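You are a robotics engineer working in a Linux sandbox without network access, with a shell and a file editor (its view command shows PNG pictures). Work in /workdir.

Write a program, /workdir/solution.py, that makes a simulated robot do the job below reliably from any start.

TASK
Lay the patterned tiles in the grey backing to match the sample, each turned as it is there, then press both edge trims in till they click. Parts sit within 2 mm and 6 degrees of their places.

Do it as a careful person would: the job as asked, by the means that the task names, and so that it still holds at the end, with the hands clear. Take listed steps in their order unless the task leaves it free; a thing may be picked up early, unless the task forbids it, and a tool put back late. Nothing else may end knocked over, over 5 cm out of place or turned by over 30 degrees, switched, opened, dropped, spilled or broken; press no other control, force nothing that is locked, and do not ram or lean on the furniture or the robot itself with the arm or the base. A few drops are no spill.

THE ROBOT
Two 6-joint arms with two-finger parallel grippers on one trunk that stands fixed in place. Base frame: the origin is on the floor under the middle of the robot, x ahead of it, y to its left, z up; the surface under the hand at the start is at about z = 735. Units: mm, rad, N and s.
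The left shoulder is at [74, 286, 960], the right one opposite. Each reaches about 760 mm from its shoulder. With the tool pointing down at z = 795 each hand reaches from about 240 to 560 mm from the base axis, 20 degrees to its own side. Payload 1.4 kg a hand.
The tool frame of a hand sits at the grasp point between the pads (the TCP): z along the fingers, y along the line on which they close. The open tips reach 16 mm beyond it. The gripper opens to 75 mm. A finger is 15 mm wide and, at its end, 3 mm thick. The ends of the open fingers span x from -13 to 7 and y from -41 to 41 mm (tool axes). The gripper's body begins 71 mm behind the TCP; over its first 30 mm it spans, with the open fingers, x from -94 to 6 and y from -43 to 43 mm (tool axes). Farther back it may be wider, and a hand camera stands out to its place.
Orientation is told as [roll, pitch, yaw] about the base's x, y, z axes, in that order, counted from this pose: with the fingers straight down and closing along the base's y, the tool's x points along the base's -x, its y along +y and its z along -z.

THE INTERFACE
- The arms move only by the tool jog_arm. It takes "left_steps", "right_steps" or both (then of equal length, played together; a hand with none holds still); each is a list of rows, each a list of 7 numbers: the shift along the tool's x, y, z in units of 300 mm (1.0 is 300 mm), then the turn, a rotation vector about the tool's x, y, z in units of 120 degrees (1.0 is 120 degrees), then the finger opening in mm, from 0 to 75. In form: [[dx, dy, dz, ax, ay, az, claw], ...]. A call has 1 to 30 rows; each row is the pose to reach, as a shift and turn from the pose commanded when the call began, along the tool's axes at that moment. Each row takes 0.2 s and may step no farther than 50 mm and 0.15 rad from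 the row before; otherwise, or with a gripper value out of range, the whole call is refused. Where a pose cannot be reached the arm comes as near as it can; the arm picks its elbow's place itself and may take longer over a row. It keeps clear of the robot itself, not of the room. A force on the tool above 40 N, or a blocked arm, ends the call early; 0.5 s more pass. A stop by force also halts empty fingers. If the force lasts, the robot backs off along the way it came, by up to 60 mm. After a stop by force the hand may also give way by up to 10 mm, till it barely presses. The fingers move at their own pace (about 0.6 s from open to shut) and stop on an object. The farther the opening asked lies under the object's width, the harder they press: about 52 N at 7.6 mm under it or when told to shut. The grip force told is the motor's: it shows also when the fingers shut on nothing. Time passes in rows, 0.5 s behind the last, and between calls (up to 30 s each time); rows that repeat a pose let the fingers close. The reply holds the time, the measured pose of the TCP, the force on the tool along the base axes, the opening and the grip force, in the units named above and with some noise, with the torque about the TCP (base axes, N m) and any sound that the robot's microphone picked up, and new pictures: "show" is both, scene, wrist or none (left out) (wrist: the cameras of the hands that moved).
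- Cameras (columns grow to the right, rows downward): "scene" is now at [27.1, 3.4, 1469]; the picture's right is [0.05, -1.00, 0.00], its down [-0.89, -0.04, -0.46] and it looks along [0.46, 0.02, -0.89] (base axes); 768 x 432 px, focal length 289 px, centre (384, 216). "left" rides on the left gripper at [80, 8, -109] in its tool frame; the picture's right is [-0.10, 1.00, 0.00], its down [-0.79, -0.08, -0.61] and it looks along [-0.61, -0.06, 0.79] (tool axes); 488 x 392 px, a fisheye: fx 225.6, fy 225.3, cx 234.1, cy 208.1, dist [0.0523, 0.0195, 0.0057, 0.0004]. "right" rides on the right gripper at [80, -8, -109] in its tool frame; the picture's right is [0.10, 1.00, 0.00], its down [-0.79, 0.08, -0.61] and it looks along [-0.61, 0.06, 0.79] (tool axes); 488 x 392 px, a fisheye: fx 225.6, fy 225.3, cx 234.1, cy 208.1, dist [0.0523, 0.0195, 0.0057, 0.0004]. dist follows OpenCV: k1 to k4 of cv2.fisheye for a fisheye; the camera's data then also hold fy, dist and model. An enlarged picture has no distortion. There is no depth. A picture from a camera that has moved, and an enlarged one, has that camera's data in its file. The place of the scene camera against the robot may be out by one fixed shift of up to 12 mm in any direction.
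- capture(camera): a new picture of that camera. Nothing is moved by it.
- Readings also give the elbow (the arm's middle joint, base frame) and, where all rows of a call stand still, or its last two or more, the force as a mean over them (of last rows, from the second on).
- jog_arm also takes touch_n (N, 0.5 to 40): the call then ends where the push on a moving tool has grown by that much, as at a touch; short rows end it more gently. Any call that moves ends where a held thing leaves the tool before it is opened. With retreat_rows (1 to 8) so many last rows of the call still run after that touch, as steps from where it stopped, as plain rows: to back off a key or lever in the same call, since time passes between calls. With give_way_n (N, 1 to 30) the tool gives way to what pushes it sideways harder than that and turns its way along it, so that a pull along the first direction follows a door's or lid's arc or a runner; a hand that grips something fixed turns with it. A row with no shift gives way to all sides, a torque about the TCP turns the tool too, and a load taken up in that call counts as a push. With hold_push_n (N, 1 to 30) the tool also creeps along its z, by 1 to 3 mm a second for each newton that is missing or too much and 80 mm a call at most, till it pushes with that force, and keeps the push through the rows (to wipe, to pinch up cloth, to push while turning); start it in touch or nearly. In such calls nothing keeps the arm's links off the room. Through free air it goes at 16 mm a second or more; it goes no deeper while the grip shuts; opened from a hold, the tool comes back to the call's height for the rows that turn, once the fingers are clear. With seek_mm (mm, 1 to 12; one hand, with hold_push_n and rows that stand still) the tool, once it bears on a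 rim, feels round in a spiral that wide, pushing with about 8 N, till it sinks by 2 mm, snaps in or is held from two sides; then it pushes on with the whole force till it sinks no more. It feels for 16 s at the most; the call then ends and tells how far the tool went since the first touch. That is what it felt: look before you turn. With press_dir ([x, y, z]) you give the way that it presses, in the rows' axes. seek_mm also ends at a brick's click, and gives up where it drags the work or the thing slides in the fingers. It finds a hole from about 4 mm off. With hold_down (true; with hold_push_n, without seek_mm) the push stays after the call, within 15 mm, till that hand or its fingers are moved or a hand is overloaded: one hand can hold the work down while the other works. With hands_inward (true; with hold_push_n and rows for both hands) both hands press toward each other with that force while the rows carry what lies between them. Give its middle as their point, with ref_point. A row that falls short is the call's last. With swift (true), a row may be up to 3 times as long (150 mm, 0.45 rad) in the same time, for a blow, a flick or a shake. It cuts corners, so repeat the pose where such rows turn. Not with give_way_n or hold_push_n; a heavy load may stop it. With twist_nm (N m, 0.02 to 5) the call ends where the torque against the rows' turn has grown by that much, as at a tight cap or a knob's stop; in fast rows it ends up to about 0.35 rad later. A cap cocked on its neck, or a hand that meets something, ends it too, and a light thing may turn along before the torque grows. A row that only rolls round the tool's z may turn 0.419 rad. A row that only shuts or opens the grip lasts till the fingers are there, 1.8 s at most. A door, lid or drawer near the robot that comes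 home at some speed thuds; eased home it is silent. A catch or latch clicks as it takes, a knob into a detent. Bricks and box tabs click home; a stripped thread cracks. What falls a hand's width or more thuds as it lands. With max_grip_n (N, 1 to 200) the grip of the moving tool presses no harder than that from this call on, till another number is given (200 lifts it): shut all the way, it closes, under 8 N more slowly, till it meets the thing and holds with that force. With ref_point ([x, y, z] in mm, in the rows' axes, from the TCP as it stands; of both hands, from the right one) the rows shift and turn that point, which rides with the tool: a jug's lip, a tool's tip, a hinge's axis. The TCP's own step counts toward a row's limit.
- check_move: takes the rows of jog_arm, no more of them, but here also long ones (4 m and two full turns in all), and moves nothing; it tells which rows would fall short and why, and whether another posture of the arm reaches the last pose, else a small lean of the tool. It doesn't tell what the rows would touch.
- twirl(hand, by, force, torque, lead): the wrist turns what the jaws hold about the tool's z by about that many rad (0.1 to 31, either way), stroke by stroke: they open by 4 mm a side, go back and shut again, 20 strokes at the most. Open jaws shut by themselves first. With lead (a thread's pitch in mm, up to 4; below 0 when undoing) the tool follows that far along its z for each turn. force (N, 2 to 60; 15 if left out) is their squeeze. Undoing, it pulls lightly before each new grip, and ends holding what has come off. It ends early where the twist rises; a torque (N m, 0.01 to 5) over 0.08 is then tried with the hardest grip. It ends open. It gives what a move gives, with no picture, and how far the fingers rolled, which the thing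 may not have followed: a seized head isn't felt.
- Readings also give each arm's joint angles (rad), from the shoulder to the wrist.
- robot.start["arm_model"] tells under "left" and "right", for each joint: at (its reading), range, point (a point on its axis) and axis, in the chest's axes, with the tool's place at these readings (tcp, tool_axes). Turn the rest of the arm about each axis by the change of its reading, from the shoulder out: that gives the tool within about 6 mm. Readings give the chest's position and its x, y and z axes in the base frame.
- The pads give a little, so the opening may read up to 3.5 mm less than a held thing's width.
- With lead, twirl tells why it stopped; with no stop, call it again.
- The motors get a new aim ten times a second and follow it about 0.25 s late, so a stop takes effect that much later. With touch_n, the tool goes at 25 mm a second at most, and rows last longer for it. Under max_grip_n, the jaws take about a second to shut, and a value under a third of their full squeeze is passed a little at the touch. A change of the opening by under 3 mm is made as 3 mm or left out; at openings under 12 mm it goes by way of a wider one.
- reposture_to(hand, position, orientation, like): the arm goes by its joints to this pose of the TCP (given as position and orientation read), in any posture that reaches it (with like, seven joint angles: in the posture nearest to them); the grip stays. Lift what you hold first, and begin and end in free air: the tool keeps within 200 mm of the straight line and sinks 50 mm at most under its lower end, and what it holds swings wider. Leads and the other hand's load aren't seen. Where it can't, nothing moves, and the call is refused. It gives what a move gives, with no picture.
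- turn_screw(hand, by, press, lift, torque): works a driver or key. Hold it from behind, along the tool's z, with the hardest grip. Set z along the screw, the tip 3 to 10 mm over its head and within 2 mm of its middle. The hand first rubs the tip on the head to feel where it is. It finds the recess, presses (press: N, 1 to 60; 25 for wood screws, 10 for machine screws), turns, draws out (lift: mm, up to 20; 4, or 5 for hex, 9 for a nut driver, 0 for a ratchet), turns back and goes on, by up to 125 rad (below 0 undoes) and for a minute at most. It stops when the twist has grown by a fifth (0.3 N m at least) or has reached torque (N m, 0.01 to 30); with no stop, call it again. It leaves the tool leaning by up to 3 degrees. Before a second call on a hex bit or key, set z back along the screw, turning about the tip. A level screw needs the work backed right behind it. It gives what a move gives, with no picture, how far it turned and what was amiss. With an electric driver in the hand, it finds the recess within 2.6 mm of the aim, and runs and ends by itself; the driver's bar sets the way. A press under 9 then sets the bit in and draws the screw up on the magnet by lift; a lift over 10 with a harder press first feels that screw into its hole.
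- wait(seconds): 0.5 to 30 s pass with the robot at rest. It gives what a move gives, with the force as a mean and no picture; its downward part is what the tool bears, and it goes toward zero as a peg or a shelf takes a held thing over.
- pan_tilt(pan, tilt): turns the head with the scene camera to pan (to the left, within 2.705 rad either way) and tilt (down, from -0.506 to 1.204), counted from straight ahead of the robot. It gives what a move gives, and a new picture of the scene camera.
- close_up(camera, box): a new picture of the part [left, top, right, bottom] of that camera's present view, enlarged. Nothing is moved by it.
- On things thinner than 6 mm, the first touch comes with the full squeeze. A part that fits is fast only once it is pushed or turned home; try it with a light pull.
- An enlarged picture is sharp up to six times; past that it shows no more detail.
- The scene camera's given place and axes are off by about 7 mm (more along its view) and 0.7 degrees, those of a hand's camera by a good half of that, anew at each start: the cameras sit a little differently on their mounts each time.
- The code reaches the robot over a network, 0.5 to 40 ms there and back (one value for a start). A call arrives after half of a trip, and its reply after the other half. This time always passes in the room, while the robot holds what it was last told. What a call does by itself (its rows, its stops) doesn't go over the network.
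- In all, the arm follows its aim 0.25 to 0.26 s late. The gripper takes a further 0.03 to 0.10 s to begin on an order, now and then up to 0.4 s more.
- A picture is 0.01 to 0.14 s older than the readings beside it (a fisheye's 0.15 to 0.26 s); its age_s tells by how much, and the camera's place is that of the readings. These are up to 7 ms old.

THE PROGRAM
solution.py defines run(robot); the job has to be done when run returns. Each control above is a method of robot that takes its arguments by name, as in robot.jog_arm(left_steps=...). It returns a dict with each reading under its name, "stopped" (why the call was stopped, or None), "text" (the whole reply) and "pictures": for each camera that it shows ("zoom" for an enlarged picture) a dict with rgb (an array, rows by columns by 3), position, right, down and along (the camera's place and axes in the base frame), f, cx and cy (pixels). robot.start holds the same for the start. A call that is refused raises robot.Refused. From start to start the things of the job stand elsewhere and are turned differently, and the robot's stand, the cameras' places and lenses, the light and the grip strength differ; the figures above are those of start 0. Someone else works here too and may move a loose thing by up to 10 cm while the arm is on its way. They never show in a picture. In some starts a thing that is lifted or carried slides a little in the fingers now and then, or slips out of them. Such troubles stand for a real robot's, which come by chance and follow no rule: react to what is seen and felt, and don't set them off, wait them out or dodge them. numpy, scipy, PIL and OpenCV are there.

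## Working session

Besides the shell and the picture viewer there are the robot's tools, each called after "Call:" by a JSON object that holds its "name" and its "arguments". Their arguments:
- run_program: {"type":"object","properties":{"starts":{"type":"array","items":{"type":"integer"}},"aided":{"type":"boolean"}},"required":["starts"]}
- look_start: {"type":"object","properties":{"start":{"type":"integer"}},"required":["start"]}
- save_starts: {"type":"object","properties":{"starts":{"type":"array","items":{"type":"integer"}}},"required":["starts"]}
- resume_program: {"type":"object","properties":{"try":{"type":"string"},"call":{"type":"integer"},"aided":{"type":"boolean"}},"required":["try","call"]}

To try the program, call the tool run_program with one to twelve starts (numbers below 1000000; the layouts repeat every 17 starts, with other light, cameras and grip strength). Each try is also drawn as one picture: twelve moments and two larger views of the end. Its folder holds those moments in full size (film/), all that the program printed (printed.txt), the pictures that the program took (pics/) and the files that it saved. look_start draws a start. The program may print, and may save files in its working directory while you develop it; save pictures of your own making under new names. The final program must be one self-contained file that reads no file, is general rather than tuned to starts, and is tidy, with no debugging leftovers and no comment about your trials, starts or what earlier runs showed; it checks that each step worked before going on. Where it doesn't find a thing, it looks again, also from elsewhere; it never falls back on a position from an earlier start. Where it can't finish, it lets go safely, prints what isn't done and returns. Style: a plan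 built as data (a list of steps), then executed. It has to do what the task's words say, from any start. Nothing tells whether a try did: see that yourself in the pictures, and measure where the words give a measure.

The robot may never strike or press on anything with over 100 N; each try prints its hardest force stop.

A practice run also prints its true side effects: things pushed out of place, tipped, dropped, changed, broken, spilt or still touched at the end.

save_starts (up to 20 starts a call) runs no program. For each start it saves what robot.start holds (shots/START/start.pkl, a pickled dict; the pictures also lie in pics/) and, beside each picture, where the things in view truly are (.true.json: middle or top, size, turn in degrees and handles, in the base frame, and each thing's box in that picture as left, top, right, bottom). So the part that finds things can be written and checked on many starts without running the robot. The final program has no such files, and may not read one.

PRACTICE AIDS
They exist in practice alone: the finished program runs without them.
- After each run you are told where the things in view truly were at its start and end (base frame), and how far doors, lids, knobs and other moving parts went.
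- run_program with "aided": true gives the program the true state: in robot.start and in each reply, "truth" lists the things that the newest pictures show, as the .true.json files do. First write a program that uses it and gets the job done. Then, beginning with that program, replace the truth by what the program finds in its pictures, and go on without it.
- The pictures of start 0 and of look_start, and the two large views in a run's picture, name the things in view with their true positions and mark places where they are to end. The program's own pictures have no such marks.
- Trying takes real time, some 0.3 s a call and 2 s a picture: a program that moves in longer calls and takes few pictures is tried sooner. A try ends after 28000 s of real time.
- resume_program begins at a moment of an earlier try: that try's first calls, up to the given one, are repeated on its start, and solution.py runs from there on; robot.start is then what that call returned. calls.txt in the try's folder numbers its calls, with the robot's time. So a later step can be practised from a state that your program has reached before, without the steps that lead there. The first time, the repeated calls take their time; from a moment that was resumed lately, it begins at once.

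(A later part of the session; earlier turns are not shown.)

```bash
cd /workdir && cat src/f_find.py src/g_scene.py
```

```text
# ---------------------------------------------------------------- finding things

TILE_ROUGH = {kind: tile_edges(kind, 7) for kind in KINDS}
TILE_FINE = {kind: tile_edges(kind, 2.5) for kind in KINDS}
TILE_PLAIN = {kind: edges._replace(mix=np.full_like(edges.mix, ANY_MIX)) for kind, edges in TILE_FINE.items()}
TILE_PATTERN = {kind: chosen(edges, np.abs(edges.points).max(axis=1) < TILE_HALF - 2) for kind, edges in TILE_FINE.items()}
TRIM_ROUGH, TRIM_FINE = trim_edges(10), trim_edges(3)
LOOSE_TILE = belief(12, 0.1)
STANDING_TRIM = belief((8, 8, 0.5), (0.002, 0.002, 0.05))
HELD_TRIM = belief((0.5, 5, 0.3), 0.002)
FACE = lattice((21, 3), (21, 3), (0, 1))
TINTS = np.array([MIXES[kind] for kind in KINDS])


def coloured(kind, quarter):
    """Which points of a tile's face are coloured (1), white (-1) or on the border (0)."""
    patch = (pattern(kind) @ turn(Z * quarter * QUARTER)[:2, :2].T).astype(np.float32)
    depth = np.array([cv2.pointPolygonTest(patch, tuple(point[:2]), True) for point in FACE])
    return np.sign(depth) * (np.abs(depth) > 2)


FACES = {(kind, quarter): coloured(kind, quarter) for kind in KINDS for quarter in range(4)}


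def read_face(picture, frame, free=None):
    """The kind and the quarter turn of the pattern at this pose, and how well they fit, from 0 to 1."""
    seen = picture.in_view(frame, FACE, free)
    rgb = picture.read(picture.rgb, picture.project(carry(frame, FACE)))[:, 0]
    tint = rgb / (rgb.mean(axis=1, keepdims=True) + 1)
    best = (None, 0, 0.0)
    for (kind, quarter), face in FACES.items():
        colour, white = tint[seen & (face > 0)], tint[seen & (face < 0)]
        if min(len(colour), len(white)) > 12:
            contrast = colour.mean(axis=0) - white.mean(axis=0)
            score = contrast @ contrast / (contrast @ contrast + 2 * (colour.var(axis=0) + white.var(axis=0)).sum() + 1e-3)
            if KINDS[np.argmax(TINTS @ contrast)] == kind and score > best[2]:
                best = (kind, quarter, score)
    return best


def fit_backing(picture, frame, contents, free=None):
    """The fit of the backing with the parts that lie in it, whose patterns help."""
    fit = Fit(frame, 0.0, 0, None)
    bodies = [carry(part.frame, body) for part in contents for body in part.bodies]
    patterns = [placed(part.frame, TILE_PATTERN[part.kind]) for part in contents if part.kind in KINDS]
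    for reaches in ((9, 6, 4), (3, 2, 1.2)):
        edges = backing_edges(inv(fit.frame)[:3, 3], 4)
        edges = chosen(edges, picture.in_view(fit.frame, edges.points, picture.masked(fit.frame, bodies, 2)))
        fit = picture.fit(frame, joined([edges] + patterns), reaches, belief(20, 0.07), free, fit.frame)
    return fit


def search_backing(picture, eye, x_range, y_range, yaws, contents):
    """The backing in the camera's frame, wherever it lies near the xy plane of the frame that `eye` is in."""
    best, edges = None, rough_backing_edges()
    for lean in ((0, 0, 0), (4, 0, 0), (-4, 0, 0), (0, 4, 0), (0, -4, 0)):
        plane = inv(pose(eye[:3, 3], turn(np.array(lean) * DEG) @ eye[:3, :3]))
        view = TopView(picture, plane, x_range, y_range, 2.5)
        for _, place in view.search(edges, yaws, 0.05, 30, least_seen=0.5, most=3):
            fit = fit_backing(picture, plane @ place, contents)
            if best is None or fit.count * fit.support > best.count * best.support:
                best = fit
        if best and best.support > 0.85:
            break
    return best if best and best.support > 0.7 and best.count > 250 else None


def search_sample(picture, easel):
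    """The top of the sample's tiles in the camera's frame, wherever it is near the xy plane of `easel`."""
    rough, fine = sample_edges(12), sample_edges(5)
    for depth in (0, -20, 20, -40, 40, -65, 65, -90, 90):
        plane = easel @ pose(Z * depth)
        view = TopView(picture, plane, (-170, 170), (-280, 280), 2.0)
        for _, place in view.search(rough, np.arange(-12, 13, 3) * DEG, 0.05, 30, least_seen=0.9, most=3):
            fit = picture.fit(plane @ place, fine, (6, 4, 3, 3, 2, 2), belief(30, 0.2))
            if fit.count > 0.9 * len(fine.mix):
                return fit.frame
    return None


def refit_tile(picture, kind, frame, spread):
    """The best fit of a tile within `spread` of a pose; several depths are tried, as its side can pass for its top."""
    shifts, ray = lattice((spread, 1), (spread, 1), (0, 1)), frame[:3, 3] / norm(frame[:3, 3])
    best, most = frame, 0
    for depth in (0, 7, -7, 15, -15):
        start = picture.best_shift(pose(ray * depth) @ frame, TILE_ROUGH[kind], shifts)
        fit = picture.fit(start, TILE_FINE[kind], (4, 2.5, 1.5), LOOSE_TILE)
        if fit.count * (1 - abs(depth) / 150) > most:
            best, most = fit.frame, fit.count * (1 - abs(depth) / 150)
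            if fit.support > 0.92:
                break
    return picture.fit(best, TILE_PLAIN[kind], (1.5, 0.8, 0.8), LOOSE_TILE)


def fit_held_tile(picture, kind, frame, closing):
    """The fit of a tile between the pads, where it can only slide and pivot; `closing` is its axis across them."""
    across = np.eye(3)[closing]
    edges = joined([TILE_PLAIN[kind], upright_edges(across, inv(frame)[:3, 3])])

    def fit(pivot, shifts, prior):
        start = picture.best_shift(frame @ pose(rotation=turn(across * pivot)), TILE_ROUGH[kind], shifts)
        start = picture.fit(frame, TILE_FINE[kind], (2.5, 1.5), prior, start=start).frame
        return picture.fit(frame, edges, (1.2, 0.8, 0.8), prior, start=start)

    best = fit(0, lattice((0, 1), (0, 1), (4, 0.5)), belief(0.3 - 0.15 * across + 5 * Z, 0.004 + 0.05 * across))
    if best.support < 0.9:
        slides, prior = lattice(*((8 * (1 - share), 1) for share in across)), belief(5 - 4.7 * across, 0.02 + 0.3 * across)
        slid = max((fit(pivot * DEG, slides, prior) for pivot in (0, -7, 7, -15, 15)), key=lambda other: other.count)
        best = slid if slid.support > best.support + 0.07 else best
    return best


def shows(picture, kind, frame, clearness):
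    """Whether the tile at this pose has this pattern, turned this way."""
    seen_kind, quarter, score = read_face(picture, frame)
    return (seen_kind, quarter) == (kind, 0) and score > clearness


def search_tiles(picture, plane, x_range, y_range, free=None):
    """The tiles that lie near the xy plane of `plane`, as (kind, pose in the camera's frame)."""
    view, found = TopView(picture, plane, x_range, y_range, 2.0, free), []
    for kind in KINDS:
        for _, place in view.search(TILE_ROUGH[kind], np.arange(0, 360, 6) * DEG, 0.25, 20, least_seen=0.6, most=20):
            fit = picture.fit(plane @ place, TILE_FINE[kind], (5, 3, 2, 1), LOOSE_TILE, free)
            if fit.support > 0.75 and fit.count > 0.45 * len(TILE_FINE[kind].mix) and shows(picture, kind, fit.frame, 0.55):
                found.append((fit.support, kind, fit.frame))
    kept = []
    for _, kind, frame in sorted(found, key=lambda item: -item[0]):
        if all(norm(np.cross(frame[:3, 3], other[:3, 3])) > 25 * norm(frame[:3, 3]) for _, other in kept):
            kept.append((kind, frame))
    return kept


def fit_trim(picture, frame, spread, prior, free=None):
    """A trim's fit, looked for within `spread` across and along it."""
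    shifts = lattice((spread[0], 1), (spread[1], 1), (0, 1))
    return picture.fit(picture.best_shift(frame, TRIM_FINE, shifts, free), TRIM_FINE, (3, 2, 1.2), prior, free)


def stands_out(picture, frame, free=None):
    """Whether a trim at this pose looks more like metal than the board on both sides, along most of its length."""
    middle = lattice((0, 1), (130, 5), (0, 1))

    def metal(offset):
        shade = picture.read(picture.rgb, picture.project(carry(frame, middle + offset)))[:, 0]
        return (shade @ MIXES["blue"]) / (shade.mean(axis=1) + 1)

    beside = [np.min([metal((side * x, 0, -TRIM_HEIGHT)) for x in (10, 16, 24)], axis=0) for side in (-1, 1)]
    seen = picture.in_view(frame, middle, free)
    return np.sum(seen & (metal(0) > np.maximum(*beside) + 0.05)) > 0.7 * seen.sum()


def same_line(a, b):
    """Whether two poses are those of one trim."""
    offsets = carry(inv(a) @ b, [Y * -60, Y * 60])
    return np.abs(offsets[:, 0]).max() < 18 and abs(offsets[:, 1].mean()) < 250


def search_trims(picture, plane, x_range, y_range, free=None):
    """The trims that stand with their tops near the xy plane of `plane`, as poses in the camera's frame."""
    view, found = TopView(picture, plane, x_range, y_range, 2.0, free), []
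    for _, place in view.search(TRIM_ROUGH, np.arange(0, 180, 1.5) * DEG, 0.75, 20, least_seen=0.6, most=30):
        if not any(same_line(other, plane @ place) for other in found):
            fit = fit_trim(picture, plane @ place, (2, 24), STANDING_TRIM, free)
            if fit.support > 0.55 and stands_out(picture, fit.frame, free):
                found.append(fit.frame)
    return found


# ---------------------------------------------------------------- what is known of the scene

SLOTS = (-SLOT_X, SLOT_X)
TRIM_RESTING = 15.5
BACKING_BODY = box((-BACKING_HALF[0], BACKING_HALF[0]), (-BACKING_HALF[1], BACKING_HALF[1]), (BOARD_Z, RIB_TOP))
SAMPLE_PIECES = [box((-95, 125), (y, y + 80), (-30, 8)) for y in range(-160, 160, 80)]


@dataclass(eq=False)
class Part:
    """A tile of some colour or a trim, with the pose of its top."""
    kind: str
    frame: np.ndarray

    @property
    def half(self):
        return TRIM_HALF if self.kind == "trim" else (TILE_HALF, TILE_HALF)

    @property
    def bodies(self):
        return TRIM_PIECES if self.kind == "trim" else [TILE_BODY]


class Scene:
    """The parts and their places.  Poses are in the frame that the backing had when it was first seen."""

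    def __init__(self):
        self.kit, self.sample, self.wanted = np.eye(4), None, []
        self.loose, self.laid, self.slotted = [], set(), set()
        self.spots = [flat(-130, y, BOARD_Z + TILE_THICK) for y in range(-140, 141, 70)]

    def seat(self, cell):
        """Where a cell's tile belongs, in the backing's frame."""
        return spun(flat(*CELLS[cell], TILE_THICK), self.wanted[cell][1])

    @staticmethod
    def groove(kit, slot, sense=1):
        """The middle of a slot's mouth, with x pointing away from the robot (1) or toward it (-1)."""
        return spun(kit @ flat(SLOTS[slot], 0, 0), 1 - sense)

    def fitted(self):
        """The parts that lie in the backing, in its frame."""
        return ([Part(self.wanted[cell][0], self.seat(cell)) for cell in self.laid]
                + [Part("trim", flat(SLOTS[slot], 0, TRIM_RESTING)) for slot in self.slotted])

    def missing(self):
        """How many parts of each kind are still needed but not found."""
        needed = [kind for cell, (kind, _) in enumerate(self.wanted) if cell not in self.laid]
        needed += ["trim"] * (len(SLOTS) - len(self.slotted))
        return Counter(needed) - Counter(part.kind for part in self.loose)

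    def on_backing(self, frame, margin=0):
        return np.all(np.abs(carry(inv(self.kit), frame[:3, 3])[:2]) < np.add(BACKING_HALF, margin))

    def note(self, part):
        """Take in a sighted part, in place of what was known to be there."""
        def same(frame, kind):
            if "trim" in (kind, part.kind):
                return kind == part.kind and same_line(frame, part.frame)
            return norm((frame - part.frame)[:2, 3]) < 25

        for other in self.fitted():
            turned = wrap(heading(self.kit @ other.frame) - heading(part.frame))
            if same(self.kit @ other.frame, other.kind) and other.kind == part.kind and abs(np.sin(turned / 2)) < 0.1:
                return
        self.loose = [other for other in self.loose if not same(other.frame, other.kind)] + [part]

    def sunk(self, points, but=None):
        """How deep the deepest of the points lies under the top of a known thing."""
        tops = [(part.frame, part.half) for part in self.loose if part is not but]
        tops += [(self.kit @ part.frame, part.half) for part in self.fitted()] + [(self.kit, BACKING_HALF)]
        depth = -np.inf
        for frame, half in tops:
            local = carry(inv(frame), points)
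            over = np.all(np.abs(local[:, :2]) < np.add(half, 1), axis=1)
            depth = max(depth, -local[over, 2].min(initial=np.inf))
        return depth

    def free_spots(self):
        """Places on the board where a tile can be set down for a new grip."""
        room = lattice((42, 7), (42, 7), (0, 1)) - Z * TILE_THICK
        return [spot for spot in self.spots if self.sunk(carry(spot, room)) < 0]

    def near_sample(self, points):
        if self.sample is None:
            return False
        local = carry(inv(self.sample), points)
        return np.any((np.abs(local[:, 0] - 15) < 115) & (np.abs(local[:, 1]) < 170) & (local[:, 2] < 14))


# ---------------------------------------------------------------- choosing grips

SIDES = {"left": 1, "right": -1}
LEANS = np.array([0, -10, -20, -30, -40, 10, 20]) * DEG
TILE_DEPTH, TRIM_DEPTH = 4.0, 7.0
TILE_OPENING, TRIM_OPENING = 63.0, 27.0
TRIM_TIP, TRIM_ROLL = 4 * DEG, 12 * DEG
FINGER_ENDS = box((-3.9, 7), (0, 2.7), (TIP,))
SHUT_TIPS = np.concatenate([box((-3.9 - 0.9 * up, 7), (-2.7 - up / 5, 2.7 + up / 5), (TIP - up,)) for up in range(5)])
HAND_POINTS = np.r_[box((-94, 6), (-43, 43), (-71, -130)), box((70, 105), (-25, 25), (-95, -135))]

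# The arm that takes a part, and the tool's pose in the part's frame.
Grip = namedtuple("Grip", "side frame")
# A tile goes to its cell, or to a spot on the board where no one grip serves for the whole way.
TileMove = namedtuple("TileMove", "tile grip cell spot")
# A trim's frame is flipped by so many quarter turns; once lifted, it lies square between the fingers.
TrimMove = namedtuple("TrimMove", "trim flip grip square")
NO_WAY = -9999


def hand(x, y, z, yaw=0.0, pitch=0.0):
    """The tool's pose with the fingers' lowest point at this place; a pitch below 0 lowers the camera."""
    lowest = pose((5.4 * np.sign(pitch) - 1.5, 0, -TIP))
    return pose((x, y, z), turn(Z * yaw) @ DOWN @ turn(Y * pitch)) @ lowest


def finger_ends(tool, opening):
    return carry(tool, np.concatenate([(FINGER_ENDS + Y * opening / 2) * (1, side, 1) for side in (1, -1)]))


def square_grips(depth):
    return [Grip(side, hand(0, 0, -depth, quarter * QUARTER, pitch))
            for side in SIDES for quarter in range(4) for pitch in LEANS]


def pusher(yaw, lean):
    """The tool's pose for a push along x with the shut fingertips, which then reach to x = 0 and down to z = 0."""
    rotation = turn(Z * yaw) @ DOWN @ turn(lean)
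    tips = SHUT_TIPS @ rotation.T
    tips = tips[tips[:, 2] < tips[:, 2].min() + 3]
    return pose(-np.array([tips[:, 0].max(), tips[:, 1].mean(), tips[:, 2].min()]), rotation)


PUSH_GRIPS = [Grip(side, pusher(yaw, lean)) for side in SIDES for yaw in (-QUARTER, QUARTER)
              for lean in np.r_[np.outer(LEANS, Y), np.outer(LEANS[1:5], X), np.outer(LEANS[1:5], -X)]]


def away(frame):
    """1 if the frame's x points away from the robot, else -1."""
    return 1 if frame[0, 0] > 0 else -1


def entering(slot, x, y, z, share=1.0):
    """A trim's pose with one lower corner of its tongue at this place in the slot, tipped toward that corner.

    x counts from the middle of the slot, away from the robot; y runs toward the end that the camera sees.
    """
    lean = turn(-X * TRIM_TIP * share) @ turn(-Y * TRIM_ROLL * share * away(slot))
    return slot @ pose((x * away(slot), y, z), lean) @ pose((TONGUE_HALF * away(slot), -TRIM_HALF[1], TRIM_HEIGHT))


class Planner:
    """Chooses the arm and the grip for each move, by what the arms reach with the least lean."""

    def __init__(self, arms, scene):
        self.arms, self.scene, self.tried = arms, scene, Counter()

    def effort(self, side, tool, lifts=(0, 30)):
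        arm = self.arms[side]
        room = arm.room(raised(tool, lifts[0]))
        room = min(room, arm.room(raised(tool, lifts[1]))) if room > 0.05 else room
        if room < 0.05 or self.scene.near_sample(carry(tool, HAND_POINTS)):
            return np.inf
        return 1.3 * (np.pi - tilt(tool)) ** 2 + 2 * max(0.0, 0.15 - room)

    def crowding(self, part, tool, opening):
        depth = self.scene.sunk(finger_ends(tool, opening), but=part)
        return max(0.0, depth + 1) / 2

    def cheapest(self, topic, costs):
        """The index of the least cost; what was tried before in this step costs more."""
        costs = [cost + 0.5 * self.tried[topic, index] for index, cost in enumerate(costs)]
        if not np.isfinite(min(costs, default=np.inf)):
            raise Trouble(f"no arm can reach to {topic}")
        index = int(np.argmin(costs))
        self.tried[topic, index] += 1
        return index

    def touch(self, frame, grips, prefer):
        """The best of these grips for getting the fingertips to a frame."""
        costs = [self.effort(side, frame @ grip, (0, 20)) + 0.1 * (side != prefer) for side, grip in grips]
        return grips[self.cheapest("touch a part", costs)]

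    def tile_move(self, cell):
        """The next move toward filling this cell; a tile that has strayed onto the backing is cleared first."""
        scene, grips = self.scene, square_grips(TILE_DEPTH)
        tiles = [part for part in scene.loose if part.kind != "trim"]
        cells = [other for other in range(len(CELLS)) if other not in scene.laid]
        if scene.wanted[cell][0] not in [tile.kind for tile in tiles]:
            raise Trouble(f"no {scene.wanted[cell][0]} tile is to be found")
        places = [tile.frame for tile in tiles] + [scene.kit @ scene.seat(other) for other in cells]
        first_cell, first_spot = len(tiles), len(places)
        places += [spun(spot, quarter) for spot in scene.free_spots() for quarter in range(4)]
        efforts = np.array([[self.effort(side, place @ grip) for side, grip in grips] for place in places])
        for row, tile in zip(efforts, tiles):
            row += [self.crowding(tile, tile.frame @ grip, TILE_OPENING) for _, grip in grips]
        moves = (efforts[:, None] + efforts).min(axis=2) + 1
        moves[:, :first_cell] = moves[first_cell:first_spot] = np.inf
        ways, before = dijkstra(moves, indices=range(first_cell), return_predecessors=True)
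        unlike = np.array([[tile.kind != scene.wanted[other][0] for other in cells] for tile in tiles])
        costs = np.minimum(ways[:, first_cell:first_spot], 50) + 200 * unlike - 100 * np.equal(cells, cell)
        pairs = [pair for pair in zip(*linear_sum_assignment(costs)) if not unlike[pair]]
        source, column = max(pairs, key=lambda pair: (scene.on_backing(places[pair[0]]), cells[pair[1]] == cell))
        stop = first_cell + column
        while before[source, stop] not in (source, NO_WAY):
            stop = before[source, stop]
        grip = grips[self.cheapest("carry a tile", efforts[source] + efforts[stop])]
        return TileMove(tiles[source], grip, cells[column], places[stop] if stop >= first_spot else None)

    def trim_move(self, slot):
        """The trim for a slot and the grip on it: off its middle, so that the camera sees its near end."""
        scene, moves, costs = self.scene, [], []
        trims = [part for part in scene.loose if part.kind == "trim"]
        for trim, side, flip, offset, pitch in itertools.product(trims, SIDES, (0, 2), (45, 65), LEANS[:4]):
            place, square = spun(trim.frame, flip), hand(0, offset, 0, -QUARTER, pitch)
            groove = scene.groove(scene.kit, slot, away(place))
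            cost = self.effort(side, raised(groove, TRIM_RESTING - TRIM_DEPTH) @ square, (0, 20))
            cost += self.effort(side, entering(groove, 0, TRIM_HALF[1], -TRIM_DEPTH) @ square, (0, 40))
            for roll in np.arange(0, 31, 2) * DEG if np.isfinite(cost) else ():
                grip = pose(-Z * TRIM_DEPTH, turn(-Y * roll * away(place))) @ square
                effort = self.effort(side, place @ grip, (0, 12))
                if np.isfinite(effort):
                    moves.append(TrimMove(trim, flip, Grip(side, grip), pose(-Z * TRIM_DEPTH) @ square))
                    costs.append(cost + effort + 6 * roll + offset / 100 + self.crowding(trim, place @ grip, TRIM_OPENING))
                    break
        return moves[self.cheapest("carry a trim", costs)]
```

```bash
cd /workdir && sed -n 1,270p src/h_job.py
```

```text
# ---------------------------------------------------------------- looking about

CLEAR = 32.0
PARKED = (230.0, 420.0, 985.0)
KIT_HEIGHT = 765.0
EASEL = pose((280, 0, 73), turn(-Y * 50 * DEG))

# Where the left hand goes to look: x, y, z of its fingertips, yaw and pitch in degrees.  The right one mirrors it.
FIRST_VIEWS = [(335, 80, 975), (420, 140, 975, 0, -20), (400, -20, 975, 0, -20), (300, 260, 975, -40)]
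SAMPLE_VIEWS = [(10, 20, 190, 0, -50), (70, 20, 170, 0, -60), (40, 80, 170, -15, -50), (-40, 40, 220, 0, -45)]
SURVEY_VIEWS = [(-40, 60, 135), (-60, 50, 115, 40), (-40, 150, 95, -80), (0, 215, 135), (120, 90, 135, -75, -15)]
SEARCH_VIEWS = [(x, y, 135, yaw) for yaw in (-75, 0) for x in (-130, 10, 150) for y in (60, 290)]
CHECK_VIEWS = [(20, 20, 90), (0, 70, 80, -60), (-20, 40, 110, 30)]


def view(side, x, y, z, yaw=0, pitch=0):
    return hand(x, y * SIDES[side], z, yaw * SIDES[side] * DEG, pitch * DEG)


@dataclass
class Load:
    """What an arm carries: the part as it lay, its pose in the tool's frame, and the move that it is on."""
    arm: Arm
    part: Part
    in_hand: np.ndarray
    move: tuple

    @property
    def held(self):
        return -3.5 < self.arm.gap - 2 * self.part.half[0] < 3


class Lookout:
    """Takes the arms about, one at a time, and keeps the scene up to date with their cameras."""

    def __init__(self, robot):
        self.arms = {side: Arm(robot, side) for side in SIDES}
        self.scene = Scene()
        self.planner = Planner(self.arms, self.scene)
        self.out, self.load, self.lost = list(SIDES), None, None

    def travel(self, arm, goal, height=CLEAR, opening=None):
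        """Rise, cross over all that is on the board, and come down at the goal."""
        rise, over = (raised(frame, max(0.0, height + TIP - frame[2, 3])) for frame in (arm.tool, goal))
        if rise[2, 3] > arm.tool[2, 3] + 3:
            arm.move(arm.within_reach(rise), pace=12)
        arm.move(*([arm.within_reach(over)] if over[2, 3] > goal[2, 3] + 3 else []), goal, opening=opening)

    def park(self, side):
        arm = self.arms[side]
        self.travel(arm, arm.base @ view(side, *PARKED), 60, OPEN)
        self.out.remove(side)

    def use(self, side):
        """This arm, with the other one out of its way."""
        for other in set(self.out) - {side}:
            self.park(other)
        self.out = [side]
        return self.arms[side]

    def visit(self, side, frame):
        """Take a hand to a viewpoint, or as near to it as it reaches; None where it cannot go."""
        frame = self.arms[side].within_reach(frame)
        if self.arms[side].room(frame) < 0 or self.scene.near_sample(carry(frame, HAND_POINTS)):
            return None
        arm = self.use(side)
        self.travel(arm, frame, 60, OPEN)
        return arm

    def unhidden(self, arm, picture):
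        """The picture's mask without the load and the loose parts on the backing."""
        parts = [part for part in self.scene.loose if self.scene.on_backing(part.frame, 30)]
        parts += [Part(self.load.part.kind, arm.tool @ self.load.in_hand)] if self.load else []
        free = picture.free
        for part in parts:
            free = picture.masked(inv(arm.eye) @ part.frame, part.bodies, 3, free)
        return free

    def glimpse_backing(self, arm, picture, guess):
        """The backing's fit, if it is about at the guess."""
        fit = fit_backing(picture, inv(arm.eye) @ guess, self.scene.fitted(), self.unhidden(arm, picture))
        return fit if fit.support > 0.72 and fit.count > 100 else None

    def see_backing(self, arm, guess):
        fit = self.glimpse_backing(arm, arm.look(), guess)
        if fit is None:
            raise Trouble("the backing is not where it was")
        return arm.eye @ fit.frame

    def track_backing(self, arm, picture):
        """Where this arm finds the backing, wherever it has got to; the sighting also teaches the arm."""
        scene = self.scene
        fit = self.glimpse_backing(arm, picture, scene.kit)
        if fit is None:
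            picture.free = self.unhidden(arm, picture)
            fit = search_backing(picture, inv(scene.kit) @ arm.eye, (-210, 210), (-290, 290),
                                 np.arange(-30, 31, 3) * DEG, scene.fitted())
        if fit is None:
            return None
        seen = arm.eye @ fit.frame
        shift = untwist(inv(scene.kit) @ seen)
        if len(arm.sightings) > 3 and (norm(shift[:2]) > 15 or abs(shift[5]) > 3 * DEG):
            scene.kit = flat(*seen[:2, 3], 0, heading(seen))
        else:
            arm.learn(fit, scene.kit)
        return arm.eye @ fit.frame

    def find_backing(self, arm):
        kit = self.track_backing(arm, arm.look())
        if kit is None:
            raise Trouble("the backing is not to be seen from here")
        return kit

    def scan(self, arm):
        """Note the loose parts that this hand's camera shows."""
        scene, picture = self.scene, arm.look()
        kit = self.track_backing(arm, picture)
        eye = arm.eye if kit is None else scene.kit @ inv(kit) @ arm.eye
        missing, plane = scene.missing(), inv(eye)
        ranges = [np.clip(eye[axis, 3] + np.array([-330, 330]), -half, half) for axis, half in enumerate((290, 490))]
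        free = picture.masked(plane @ scene.sample, SAMPLE_PIECES)
        if set(missing) - {"trim"}:
            for kind, frame in search_tiles(picture, plane, *ranges, free):
                if tilt(eye @ frame) < 20 * DEG and -32 < (eye @ frame)[2, 3] < 30 and norm(frame[:3, 3]) < 420:
                    scene.note(Part(kind, eye @ frame))
        if "trim" in missing:
            free = picture.masked(plane @ scene.kit, [BACKING_BODY], 0, free)
            for frame in search_trims(picture, plane @ pose(Z * (BOARD_Z + TRIM_HEIGHT)), *ranges, free):
                scene.note(Part("trim", eye @ frame))

    def search(self):
        """Look for the parts that are missing: first where one was lost, then all over the board."""
        views = [(side, view(side, *place)) for side in SIDES for place in SEARCH_VIEWS]
        if self.lost is not None:
            side, (x, y) = self.lost
            views[:0] = [(side, view(side, x, y * SIDES[side], 120, yaw)) for yaw in (0, -75, 40)]
        for side, frame in views:
            if not self.scene.missing():
                break
            if arm := self.visit(side, frame):
                self.scan(arm)
        self.lost = None

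    def miss(self, arm, part, why):
        """Strike a part that is not where it was thought to be."""
        self.scene.loose = [other for other in self.scene.loose if other is not part]
        self.lost = arm.side, part.frame[:2, 3]
        raise Trouble(why)

    def see_tile(self, arm, kind, guess, spread):
        """A tile's pose from an enlarged picture; None if it is not within `spread` of the guess."""
        picture = arm.look_at(guess[:3, 3], 42 + spread)
        fit = refit_tile(picture, kind, inv(arm.eye) @ guess, spread)
        known = fit.support > 0.9 or fit.support > 0.7 and shows(picture, kind, fit.frame, 0.25)
        return arm.eye @ fit.frame if known else None

    def locate(self, side):
        """Find the fingers and the backing with one hand's camera."""
        arm = self.arms[side]
        for height, place in itertools.product((0, -40, 40), FIRST_VIEWS):
            if self.visit(side, arm.base @ view(side, *place)) and arm.find_fingers():
                eye = raised(inv(arm.base) @ arm.eye, -KIT_HEIGHT - height)
                if fit := search_backing(arm.look(), eye, (150, 750), (-400, 500), np.arange(-90, 90, 3) * DEG, []):
                    return arm.learn(fit, self.scene.kit)
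        raise Trouble(f"the {side} camera does not find the backing")

    def read_sample(self, side):
        """Read each tile's colour and turn off the sample."""
        for place in SAMPLE_VIEWS:
            if arm := self.visit(side, self.scene.kit @ view(side, *place)):
                picture = arm.look()
                frame = search_sample(picture, inv(arm.eye) @ self.scene.kit @ EASEL)
                faces = [] if frame is None else [read_face(picture, frame @ flat(x, y, 0)) for x, y in CELLS]
                if faces and min(score for _, _, score in faces) > 0.75:
                    self.scene.sample, self.scene.wanted = arm.eye @ frame, [face[:2] for face in faces]
                    return
        raise Trouble("the sample cannot be read")

    def survey(self, side):
        """Look at the backing and the parts from several sides, which also shows how the arm is out of true."""
        for place in SURVEY_VIEWS:
            if arm := self.visit(side, self.scene.kit @ view(side, *place)):
                self.scan(arm)
        if len(self.arms[side].sightings) < 4:
            raise Trouble(f"the {side} camera has seen too little of the backing")

    def find_parts(self):
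        self.search()
        if missing := self.scene.missing():
            raise Trouble("not found: " + ", ".join(missing.elements()))


# ---------------------------------------------------------------- the work

TILE_CORNERS = lattice((TILE_HALF, 2 * TILE_HALF), (TILE_HALF, 2 * TILE_HALF), (0, 1))
FIRM_PUSH, HARDEST_PUSH = 27.0, 34.0

# A trim's way into its slot.  Given the tongue's near corner, `aim` tells where that corner goes next and how
# much of the lean is left; given that corner, the tongue under the grip and the far corner, `done` tells when to go on.
Stage = namedtuple("Stage", "aim done rounds")
ENTRY = [
    Stage(lambda near: (-3.4 if near[2] < 1.5 else -2.0, 132.5, max(near[2] - 3.5, -4.5), 1.0),
          lambda near, held, far: near[0] < -1.6 and near[2] < -3, 6),
    Stage(lambda near: (-3.2, 136.8, -4.5, 0.5), lambda near, held, far: near[1] > 134.2, 4),
    Stage(lambda near: (-3.2, 135.8, -8.5, 0.0), lambda near, held, far: held[2] < -3.5 and far[2] < -2.5, 4),
]


def corner_misses(frame, goal):
    """How far the corners of a tile's top are from where they would be at the goal, along the goal's axes."""
    return carry(inv(goal) @ frame, TILE_CORNERS) - TILE_CORNERS


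class Job(Lookout):
    """The steps that handle the parts."""

    def close_on(self, arm, part, move, in_hand, opening, squeeze):
        """Shut the fingers on a part and lift it."""
        arm.grip(opening, squeeze)
        load = Load(arm, part, in_hand, move)
        if not load.held:
            self.miss(arm, part, f"the fingers did not get hold of the {part.kind} part")
        self.scene.loose.remove(part)
        self.load = load
        arm.move(arm.within_reach(raised(arm.tool, 35)), pace=7)

    def let_go(self, opening):
        arm, self.load = self.load.arm, None
        arm.grip(opening)

    def take_tile(self, move):
        tile, (side, grip) = move.tile, move.grip
        arm, frame = self.use(side), tile.frame
        if tilt(frame) < 6 * DEG:
            frame = flat(*frame[:3, 3], heading(frame))
        self.travel(arm, raised(frame @ grip, 28), opening=TILE_OPENING)
        for height, spread in ((28, 16), (10, 6), (0, 4), (0, 3), (0, 3), (0, 3)):
            if height < 28:
                arm.move(raised(frame @ grip, height), pace=7)
                arm.settle(raised(frame @ grip, height), 0.6 + height / 8)
            frame = self.see_tile(arm, tile.kind, frame, spread)
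            if frame is None:
                self.miss(arm, tile, f"the {tile.kind} tile is not where it was")
            error = untwist(inv(frame @ grip) @ arm.tool)
            if norm(error[:2]) < 2 and abs(error[2]) < 0.8 and norm(error[3:]) < 1.5 * DEG:
                return self.close_on(arm, tile, move, inv(arm.tool) @ frame, 40, 25)
        raise Trouble(f"the fingers do not get round the {tile.kind} tile")

    def see_held_tile(self):
        load, arm = self.load, self.load.arm
        frame = self.see_tile(arm, load.part.kind, arm.tool @ load.in_hand, 6)
        if frame is None:
            raise Trouble("the tile is not to be seen between the fingers")
        load.in_hand = inv(arm.tool) @ frame

    def put_tile(self, cell):
        """Hold the tile just over its cell, with the fingertips above its neighbours, and let it drop in."""
        load, arm, seat = self.load, self.load.arm, self.scene.seat(cell)
        self.travel(arm, raised(self.scene.kit @ seat, 22) @ inv(load.in_hand))
        self.see_held_tile()
        kit = self.find_backing(arm)
        if norm((kit @ seat - arm.tool @ load.in_hand)[:2, 3]) > 12:
            self.travel(arm, raised(kit @ seat, 22) @ inv(load.in_hand))
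            kit = self.find_backing(arm)
        for attempt in range(7):
            depth = -finger_ends(inv(load.in_hand), arm.gap)[:, 2].min()
            goal = raised(seat, max(RIB_TOP + 0.8, depth + 1.5))
            if attempt == 0:
```

```bash
cd /workdir && sed -n 270,520p src/h_job.py; cat src/i_plan.py; cat dev/trace.py; cat dev/held.py
```

```text
            if attempt == 0:
                arm.move(raised(kit @ goal, 1.5) @ inv(load.in_hand), pace=6)
            arm.settle(kit @ goal @ inv(load.in_hand), 0.45)
            self.see_held_tile()
            kit = self.see_backing(arm, kit)
            misses = np.abs(corner_misses(arm.tool @ load.in_hand, kit @ goal))
            if misses[:, :2].max() < 0.75 + 0.08 * attempt and misses[:, 2].max() < 1.5:
                break
        else:
            raise Trouble("the tile does not come to rest over its cell")
        self.let_go(57)
        self.seat_tile(arm, cell, kit)

    def seat_tile(self, arm, cell, kit):
        """Check that a tile lies flat in its cell; if it rides on a rib, slide it in with the fingertips."""
        scene, seat, kind = self.scene, self.scene.seat(cell), self.scene.wanted[cell][0]
        for _ in range(4):
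            arm.move(raised(arm.tool, max(0.0, 22 + TIP - arm.tool[2, 3])), pace=7)
            arm.grip(OPEN)
            scene.laid.add(cell)
            fit = self.glimpse_backing(arm, arm.look(), kit)
            scene.laid.remove(cell)
            kit = kit if fit is None else arm.eye @ fit.frame
            frame = self.see_tile(arm, kind, kit @ seat, 8)
            if frame is None:
                self.miss(arm, Part(kind, kit @ seat), f"the {kind} tile is not in its cell")
            misses = corner_misses(frame, kit @ seat)
            if np.abs(misses[:, :2]).max() < 1.6 and np.ptp(misses[:, 2]) < 1.6 and misses[:, 2].mean() < 1.5:
                return scene.laid.add(cell)
            self.nudge(arm, frame, kit @ seat)
        self.miss(arm, Part(kind, frame), f"the {kind} tile does not go into its cell")

    def nudge(self, arm, frame, seat):
        """Press two fingertips lightly on a tile and draw it to its seat."""
        touch = pose(frame[:3, 3] - carry(arm.tool, (1.5, 0, TIP))) @ arm.tool
        arm.move(raised(touch, 6), pace=7, opening=24)
        arm.settle(raised(touch, 3), 0.8)
        arm.edge(raised(touch, -6), pace=3)
        goal = flat(*seat[:3, 3], heading(seat)) @ inv(flat(*frame[:3, 3], heading(frame))) @ arm.tool
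        for _ in range(4):
            if norm((goal - arm.tool)[:2, 3]) > 0.5:
                arm.edge(raised(goal, arm.tool[2, 3] - goal[2, 3]), pace=2)
        arm.relax()

    def set_down(self, frame, opening):
        """Let go of the load just over this pose on the board."""
        load, arm = self.load, self.load.arm
        self.travel(arm, raised(frame, 22) @ inv(load.in_hand))
        kit = self.track_backing(arm, arm.look())
        goal = raised(frame if kit is None else kit @ inv(self.scene.kit) @ frame, 2.5) @ inv(load.in_hand)
        arm.move(goal, pace=6)
        arm.settle(goal, 1.2)
        self.let_go(opening)
        self.scene.loose.append(Part(load.part.kind, frame))

    def lay_tile(self, cell):
        """Fill one cell of the backing as the sample shows it."""
        for _ in range(5):
            if cell in self.scene.laid:
                return
            if self.load is None:
                self.search()
                self.take_tile(self.planner.tile_move(cell))
            move = self.load.move
            if move.spot is None:
                self.put_tile(move.cell)
            else:
                self.set_down(move.spot, TILE_OPENING)
        raise Trouble("no tile gets to the cell")

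    def check_tiles(self):
        """See that every cell shows what the sample shows, and lay anew what does not."""
        scene, doubtful = self.scene, set(range(len(CELLS)))
        for cell in sorted(doubtful - scene.laid):
            self.lay_tile(cell)
        for side, place in itertools.product(sorted(SIDES, key=lambda side: side not in self.out), CHECK_VIEWS):
            if doubtful and (arm := self.visit(side, scene.kit @ view(side, *place))):
                picture = arm.look()
                kit = self.track_backing(arm, picture)
                for cell in list(doubtful) if kit is not None else ():
                    kind, seat = scene.wanted[cell][0], inv(arm.eye) @ kit @ scene.seat(cell)
                    fit = picture.fit(seat, TILE_FINE[kind], (3, 2, 1.2), belief((3, 3, 0.3), (0.005, 0.005, 0.1)))
                    if fit.support > 0.7 and shows(picture, kind, seat, 0.4) and np.abs(corner_misses(fit.frame, seat)).max() < 2:
                        doubtful.remove(cell)
        for cell in doubtful:
            side, grip = self.planner.touch(scene.kit @ scene.seat(cell))
            arm = self.use(side)
            self.travel(arm, raised(scene.kit @ scene.seat(cell) @ grip, 25), opening=OPEN)
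            kit = self.find_backing(arm)
            scene.laid.remove(cell)
            self.seat_tile(arm, cell, kit)

    def take_trim(self, move):
        trim, (side, grip), scene = move.trim, move.grip, self.scene
        arm, place = self.use(side), spun(trim.frame, move.flip)
        self.travel(arm, arm.within_reach(raised(place @ grip, 45)), opening=OPEN)
        for height, spread in ((14, (14, 24)), (0, (4, 5))):
            picture = arm.look()
            kit = self.track_backing(arm, picture)
            board = np.eye(4) if kit is None else kit @ inv(scene.kit)
            fit = fit_trim(picture, inv(arm.eye) @ board @ place, spread, STANDING_TRIM)
            if fit.support < 0.55:
                self.miss(arm, trim, "the trim is not where it was")
            frame = arm.eye @ fit.frame
            place = flat(*(inv(board) @ frame)[:2, 3], place[2, 3], heading(inv(board) @ frame))
            arm.move(raised(board @ place @ grip, height), pace=8, opening=TRIM_OPENING)
            arm.settle(raised(board @ place @ grip, height), 0.7 + height / 15)
        for either in self.arms.values():
            either.clicks = 0
        self.close_on(arm, trim, move, inv(move.square), 0, 200)
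        self.see_held_trim()

    def see_held_trim(self):
        """Measure how far along its length the trim is held."""
        load, arm = self.load, self.load.arm
        fit = fit_trim(arm.look(), inv(arm.mount) @ load.in_hand, (1, 10), HELD_TRIM)
        if fit.support > 0.5:
            load.in_hand = arm.mount @ fit.frame

    def tongue(self, groove):
        """The held trim's lower edge in a slot's frame: at its near end, under the grip and at its far end."""
        load, sense = self.load, away(groove)
        stations = (TRIM_HALF[1], inv(load.in_hand)[1, 3], -TRIM_HALF[1])
        edge = [(-TONGUE_HALF * sense, y, -TRIM_HEIGHT) for y in stations]
        return carry(inv(groove) @ load.arm.tool @ load.in_hand, edge) * (sense, 1, 1)

    def level_trim(self, slot):
        """Press the trim on the backing's flat rim, so that it is known again how it lies in the fingers."""
        load, arm = self.load, self.load.arm
        sense = away(arm.tool @ load.in_hand)
        rim = spun(flat(np.sign(SLOTS[slot]) * (SLOT_X + 10.5), 0, TRIM_HEIGHT), 1 - sense)
        self.travel(arm, raised(self.scene.kit @ rim, 20) @ inv(load.in_hand), CLEAR + 20)
        kit = self.find_backing(arm)
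        arm.move(raised(kit @ rim, 10) @ inv(load.in_hand), pace=6)
        arm.settle(raised(kit @ rim, 10) @ inv(load.in_hand), 1.0)
        for _ in range(9):
            if arm.lead[2] > -9:
                arm.edge(raised(kit @ rim, (inv(kit) @ arm.tool @ load.in_hand)[2, 3] - TRIM_HEIGHT - 4) @ inv(load.in_hand))
        kit = self.see_backing(arm, kit)
        lying = inv(kit) @ arm.tool @ load.in_hand
        load.in_hand = inv(arm.tool) @ kit @ flat(*lying[:2, 3], TRIM_HEIGHT, heading(lying))
        arm.relax()

    def enter_slot(self, slot):
        """Dip one corner of the tongue into the slot, slide it to the slot's end, and lower the rest."""
        load, arm, scene = self.load, self.load.arm, self.scene
        sense = away(arm.tool @ load.in_hand)

        def tool(kit, *corner):
            return entering(scene.groove(kit, slot, sense), *corner) @ inv(load.in_hand)

        self.travel(arm, tool(scene.kit, -1.5, 132, 18), CLEAR + 20)
        kit = self.find_backing(arm)
        for _ in range(4):
            arm.move(tool(kit, -1.5, 132, 4), pace=6)
            arm.settle(tool(kit, -1.5, 132, 4), 1.0)
            kit = self.see_backing(arm, kit)
            points = self.tongue(scene.groove(kit, slot, sense))
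            if np.all(np.abs(points[0] - (-1.5, 132, 4)) < (1.2, 1.5, 2.0)):
                break
        for stage in ENTRY:
            for _ in range(stage.rounds):
                arm.edge(tool(kit, *stage.aim(points[0])), pace=3)
                kit = self.see_backing(arm, kit)
                points = self.tongue(scene.groove(kit, slot, sense))
                if stage.done(*points) or norm(arm.lead) > 14:
                    break
        if not ENTRY[-1].done(*points):
            raise Trouble("the trim did not go into its slot")
        self.push(arm, arm.tool, FIRM_PUSH)
        if not arm.clicks and self.tongue(scene.groove(self.see_backing(arm, kit), slot, sense))[1, 2] > -5.3:
            raise Trouble("the trim is only part way in its slot")

    def push(self, arm, touch, limit):
        """Press down from a light touch, some newtons more at a time, till there is a click or the limit is reached."""
        clicks, depth = arm.clicks, max(10.0, -arm.lead[2] + 3)
        while arm.clicks == clicks and arm.force[2] < limit and depth < 125:
            arm.bear(raised(touch, -depth))
            if arm.tool[2, 3] < touch[2, 3] - 10:
                raise Trouble("the fingers slid off the trim")
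            depth += np.clip(4 * depth / max(arm.force[2], 1), 3, 12)
        arm.relax()

    def insert_trim(self, slot):
        """Stand a trim in one of the backing's slots."""
        if self.load is None:
            self.search()
            self.take_trim(self.planner.trim_move(slot))
        elif not self.load.arm.clicks:
            self.level_trim(slot)
        arm = self.load.arm
        if not arm.clicks:
            self.enter_slot(slot)
        self.let_go(15)
        self.scene.slotted.add(slot)
        arm.move(raised(arm.tool, 25), pace=8)

    def press_trim(self, slot):
        """Press the middle of a trim down with the shut fingertips; it has to have clicked by then."""
        scene, top = self.scene, flat(SLOTS[slot], 0, TRIM_RESTING)
        side, grip = self.planner.touch(scene.kit @ top, (0, 20), self.out[0])
        arm = self.use(side)
        self.travel(arm, raised(scene.kit @ top @ grip, 14), opening=0)
        kit = self.find_backing(arm)
        arm.move(raised(kit @ top @ grip, 4), pace=5)
        arm.settle(raised(kit @ top @ grip, 3), 0.7)
        touch = self.see_backing(arm, kit) @ top @ grip
        arm.settle(raised(touch, 1), 0.7)
        self.push(arm, touch, FIRM_PUSH if self.clicked else HARDEST_PUSH)
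        arm.move(raised(arm.tool, 20), pace=8)
        if not self.clicked:
            raise Trouble("the trim did not click")

    @property
    def clicked(self):
        """Whether a click has been heard since the last trim was taken."""
        return any(arm.clicks for arm in self.arms.values())

    def recover(self):
        """Ease off, see whether the load is still there, and get clear of the board."""
        for arm in (self.arms[side] for side in self.out):
            arm.relax()
            if self.load and not self.load.held:
                self.lost, self.load = (arm.side, arm.tool[:2, 3]), None
            if self.load and self.load.part.kind == "trim" and arm.clicks:
                continue
            if self.load is None:
                arm.grip(min(OPEN, max(arm.opening, arm.gap + 8 * (arm.gap > arm.opening + 2))))
            arm.move(arm.within_reach(raised(arm.tool, max(5.0, 50 + TIP - arm.tool[2, 3]))), pace=8)

    def withdraw(self):
        """Set down on the board what is still in a hand, and take the hands away."""
        if load := self.load:
            yaw = heading(load.arm.tool @ load.in_hand)
            height = BOARD_Z + (TRIM_HEIGHT if load.part.kind == "trim" else TILE_THICK)
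            spots = [flat(*spot[:2, 3], height, yaw) for spot in self.scene.free_spots() or self.scene.spots]
            self.set_down(max(spots, key=lambda spot: load.arm.room(spot @ inv(load.in_hand))), load.arm.gap + 12)
        for side in list(self.out):
            self.park(side)


# ---------------------------------------------------------------- the plan

Step = namedtuple("Step", "title action arguments tries")

PLAN = [
    Step("find the backing with the left camera", Job.locate, ("left",), 2),
    Step("read the sample", Job.read_sample, ("left",), 2),
    Step("survey the left side", Job.survey, ("left",), 3),
    Step("find the backing with the right camera", Job.locate, ("right",), 2),
    Step("survey the right side", Job.survey, ("right",), 3),
    Step("find all parts", Job.find_parts, (), 3),
    *(Step(f"lay the tile in row {row + 1}, column {column + 1}", Job.lay_tile, (5 * row + column,), 8)
      for column in range(5) for row in range(2)),
    Step("check the tiles", Job.check_tiles, (), 6),
    Step("stand the near trim in its slot", Job.insert_trim, (0,), 8),
    Step("press the near trim home", Job.press_trim, (0,), 5),
    Step("stand the far trim in its slot", Job.insert_trim, (1,), 8),
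    Step("press the far trim home", Job.press_trim, (1,), 5),
    Step("check the finished panel", Job.check_tiles, (), 3),
]
WITHDRAW = Step("take the hands away", Job.withdraw, (), 4)


def perform(job, step, refused):
    """Try a step till it works; whether it did."""
    job.planner.tried.clear()
    for attempt in range(step.tries):
        try:
            if attempt:
                job.recover()
            step.action(job, *step.arguments)
            return True
        except (Trouble, refused) as trouble:
            print(f"{step.title}: {trouble}")
    return False


def run(robot):
    job, undone = Job(robot), list(PLAN)
    while undone and perform(job, undone[0], robot.Refused):
        undone.pop(0)
    if undone:
        perform(job, Step("get clear", Job.recover, (), 2), robot.Refused)
    if not perform(job, WITHDRAW, robot.Refused):
        undone.append(WITHDRAW)
    print("Not done: " + "; ".join(step.title for step in undone) if undone else "The tiles are laid and both trims have clicked home.")


import pickle, copy, builtins, traceback, time as _time
np.set_printoptions(precision=1, suppress=True, linewidth=200)
U = np.repeat([1, DEG], 3)
def _things(rep):
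    t = rep.get('truth') or []
    return [x for x in (t.get('things', []) if isinstance(t, dict) else t) if 'shirt' not in x['name']]
class _S: seen = []; n = 0; t = 0.0; lines = []; looks = []; states = {}; job = None; fmax = 0; jogs = []
def log(*a): _S.lines.append('%4d %5.0f ' % (_S.n, _S.t) + ' '.join(str(x) for x in a))
def print(*a): log('!!', *a); builtins.print('%d %.0f' % (_S.n, _S.t), *a)
class _Robot:
    def __init__(s, r): _S.seen = [(t['name'], np.array(t['centre'])) for t in _things(r.start)]; s.r = r; s.start = r.start; s.Refused = r.Refused
    def __getattr__(s, k):
        def f(**kw):
            rep = getattr(s.r, k)(**kw); _S.n += 1; _S.t = rep.get('time_s', _S.t)
            if k == 'jog_arm':
                side = 'left' if 'left_steps' in kw else 'right'
                extra = [l for l in rep['text'].split('\n') if l and not l.startswith(('left_', 'right_', 'time', 'chest', 'head', 'truth', 'left joints', 'right joints'))]
                F = np.array(rep[side + '_contact_force'])
                _S.jogs.append((_S.n, side, len(kw[side + '_steps']), rep[side + '_position'], F, rep[side + '_finger_gap']))
                if extra or norm(F) > 7: log('   jog', side, 'F', F, 'gap', rep[side + '_finger_gap'], extra)
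            for t in _things(rep):
                c = np.array(t['centre']); key = t['name']
                if not any(n == key and norm(c - o) < 2.5 for n, o in _S.seen):
                    _S.seen.append((key, c)); l = _S.job and _S.job.load
                    if not (l and l.part.kind in key and c[2] > 771): log('      TRUTH', key, c, t.get('yaw'), t.get('tilt'))
            return rep
        return f
def _wrap(cls, name, after=None, before=None):
    old = getattr(cls, name)
    def new(self, *a, **k):
        if before: before(self, *a, **k)
        r = old(self, *a, **k)
        if after: after(self, r, *a, **k)
        return r
    setattr(cls, name, new)
def _u(T): return untwist(T) / U
def _look(a, p, zoom=None):
    j = _S.job; l = j.load
    _S.looks.append((_S.n, a.side, a.tool, a.mount, a.gap, copy.deepcopy(j.scene), l and (l.part.kind, l.in_hand)))
_wrap(Arm, 'look', _look)
_wrap(Arm, 'find_fingers', lambda a, r: log('fingers', a.side, r, a.mount[:3, 3]))
_fb = fit_backing
def fit_backing(*a, **k): _S.fb = _fb(*a, **k); return _S.fb
_ft = fit_tile
def fit_tile(*a, **k): _S.ft = _ft(*a, **k); return _S.ft
_fr = fit_trim
def fit_trim(*a, **k): _S.fr = _fr(*a, **k); return _S.fr
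_rf = read_face
def read_face(*a, **k): _S.rf = _rf(*a, **k); return _S.rf
_so = stands_out
def stands_out(*a, **k): _S.so = _so(*a, **k); return _S.so
_cm = corner_misses
def corner_misses(f, g):
    r = _cm(f, g); log('      miss', _u(inv(g) @ f), 'xy %.2f' % np.abs(r[:, :2]).max()); return r
_wrap(Job, 'glimpse_backing', lambda j, r, a, p, g: log('    kit %.2f n%d' % (_S.fb.support, _S.fb.count), _u(inv(g) @ a.eye @ _S.fb.frame), 'NO' * (r is None)))
_rt = refit_tile
def refit_tile(p, k, f, s): _S.ft = _rt(p, k, f, s); _S.refits.append((_S.n, k, f, s, _S.ft.frame, _S.ft.support)); return _S.ft
_S.refits = []
_wrap(Job, 'see_tile', lambda j, r, a, k, g, s: log('    tile %.2f %s%d %.2f' % (_S.ft.support, str(_S.rf[0])[0], _S.rf[1], _S.rf[2]), _u(inv(g) @ a.eye @ _S.ft.frame), 'NO' * (r is None), 'F', a.force))
_wrap(Job, 'scan', lambda j, r, a: log('  scan', a.side, a.tool[:3, 3].round(), 'missing', dict(j.scene.missing()), 'loose', len(j.scene.loose)))
_wrap(Job, 'find_parts', lambda j, r: log('parts', [(p.kind[0], p.frame[:3, 3].round().astype(int).tolist(), round(heading(p.frame) / DEG)) for p in j.scene.loose]))
_wrap(Job, 'read_sample', lambda j, r, s: log('sample', ' '.join(k[0] + str(q) for k, q in j.scene.wanted), _u(j.scene.sample)))
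_wrap(Job, 'take_tile', None, lambda j, m: log(' take', m.tile.kind, m.tile.frame[:3, 3].round(), m.grip.side, 'pitch %.0f' % ((np.pi - tilt(m.grip.frame)) / DEG), 'cell', m.cell, m.spot is not None and m.spot[:2, 3]))
_wrap(Job, 'take_trim', None, lambda j, m: log(' take trim', m.trim.frame[:3, 3].round(), m.grip.side, 'flip', m.flip, 'pitch %.0f' % ((np.pi - tilt(m.square)) / DEG), 'roll %.0f' % (norm(rotvec((m.grip.frame @ inv(m.square))[:3, :3])) / DEG)))
_wrap(Job, 'close_on', lambda j, r, a, *k: log('  held gap', a.gap, 'F', a.force), lambda j, a, p, *k: log('  close', *(('trimfit %.2f n%d' % (_S.fr.support, _S.fr.count), _u(a.eye @ _S.fr.frame)) if p.kind == 'trim' else ())))
_wrap(Job, 'see_held_trim', lambda j, r: log('  held trim %.2f' % _S.fr.support, _u(j.load.move.square @ j.load.arm.mount @ _S.fr.frame)))
_wrap(Job, 'tongue', lambda j, r, g: log('      tongue', r[0], 'held %.1f' % r[1, 2], 'far', r[2, [0, 2]], 'F', j.load.arm.force, 'L', j.load.arm.lead))
_wrap(Job, 'level_trim', lambda j, r, s: log('  levelled', _u(j.load.move.square @ j.load.in_hand)))
_wrap(Job, 'push', lambda j, r, a, *k: log('  pushed; clicks', a.clicks))
_wrap(Job, 'nudge', lambda j, r, *a: log('  NUDGED'))
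_wrap(Job, 'let_go', lambda j, r, *a: log('  let go'))
_wrap(Job, 'recover', None, lambda j: log(' recover'))
_init = Job.__init__
def _i(j, r): _init(j, r); _S.job = j
Job.__init__ = _i
_perform = perform
def _state(job):
    robots = [a.robot for a in job.arms.values()]
    for a in job.arms.values(): a.robot = None
    lens = [a.lens for a in job.arms.values()]
    for a in job.arms.values(): a.lens = None
    try:
        d = dict(arms={k: {n: v for n, v in vars(a).items() if n not in ('chain', 'robot', 'lens')} for k, a in job.arms.items()}, out=list(job.out),
                 scene={**vars(job.scene), 'loose': [(p.kind, p.frame) for p in job.scene.loose]})
        return pickle.dumps(d)
    finally:
        for a, r, l in zip(job.arms.values(), robots, lens): a.robot, a.lens = r, l
def perform(job, step, refused):
    log('STEP', step.title); _S.states[step.title] = (_S.n, _state(job)); return _perform(job, step, refused)
_run = run
def run(robot):
    try: _run(_Robot(robot))
    except Exception: print(traceback.format_exc())
    finally:
        open('log.txt', 'w').write('\n'.join(_S.lines) + '\n')
        looks = [(*l[:5], {**vars(l[5]), 'loose': [(p.kind, p.frame) for p in l[5].loose]}, l[6]) for l in _S.looks]
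        pickle.dump((looks, _S.states, _S.jogs, _S.refits), open('trace.pkl', 'wb'))
exec(open('dev/lib.py').read())
def carried(run):
    looks,_,_,refits=pickle.load(open(f'runs/{run}/trace.pkl','rb'))
    L={l[0]:l for l in looks}; out=[]; last=None; cur=None
    for n,k,f,s,g,sup in refits:
        if n not in L: continue
        l=L[n]
        if l[6] is None: last=(n,k,l[3]@g,sup); cur=None
        else:
            if cur is None: cur=dict(run=run,side=l[1],pre=last,held=[]); out.append(cur)
            cur['held'].append((n,l[3]@g,sup))
    return out
def squared(H):
    """in-hand pose after the jaws close"""
    R=H[:3,:3]; ax=R[:,np.argmax(np.abs(R[1]))]; ax=ax*np.sign(ax[1])
    c=np.cross(ax,Y); R=turn(c/max(norm(c),1e-9)*np.arcsin(norm(c)))@R
    return pose(H[:3,3]*(1,0,1),R)
def diff(H,S): return np.r_[H[:3,3]-S[:3,3],rotvec(H[:3,:3]@S[:3,:3].T)/DEG]
if __name__=='__main__':
  np.set_printoptions(precision=1,formatter={'float':'{:5.1f}'.format})
  A=[]
  for s in range(17,29):
    for c in carried(f'014_start{s}'):
        S=squared(c['pre'][2]); D=np.array([diff(h[1],S) for h in c['held']]); sup=np.array([h[2] for h in c['held']])
        pitch=np.degrees(np.arctan2(S[0,2],-S[2,2]))
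        print(s,c['side'][0],'%3d'%c['pre'][0],c['pre'][1][0],'%.2f'%c['pre'][3],'%4.0f'%pitch,'n%2d'%len(D),'%.2f'%sup.mean(),np.median(D,0),'%.1f'%np.abs(D-np.median(D,0))[:,:3].max())
```

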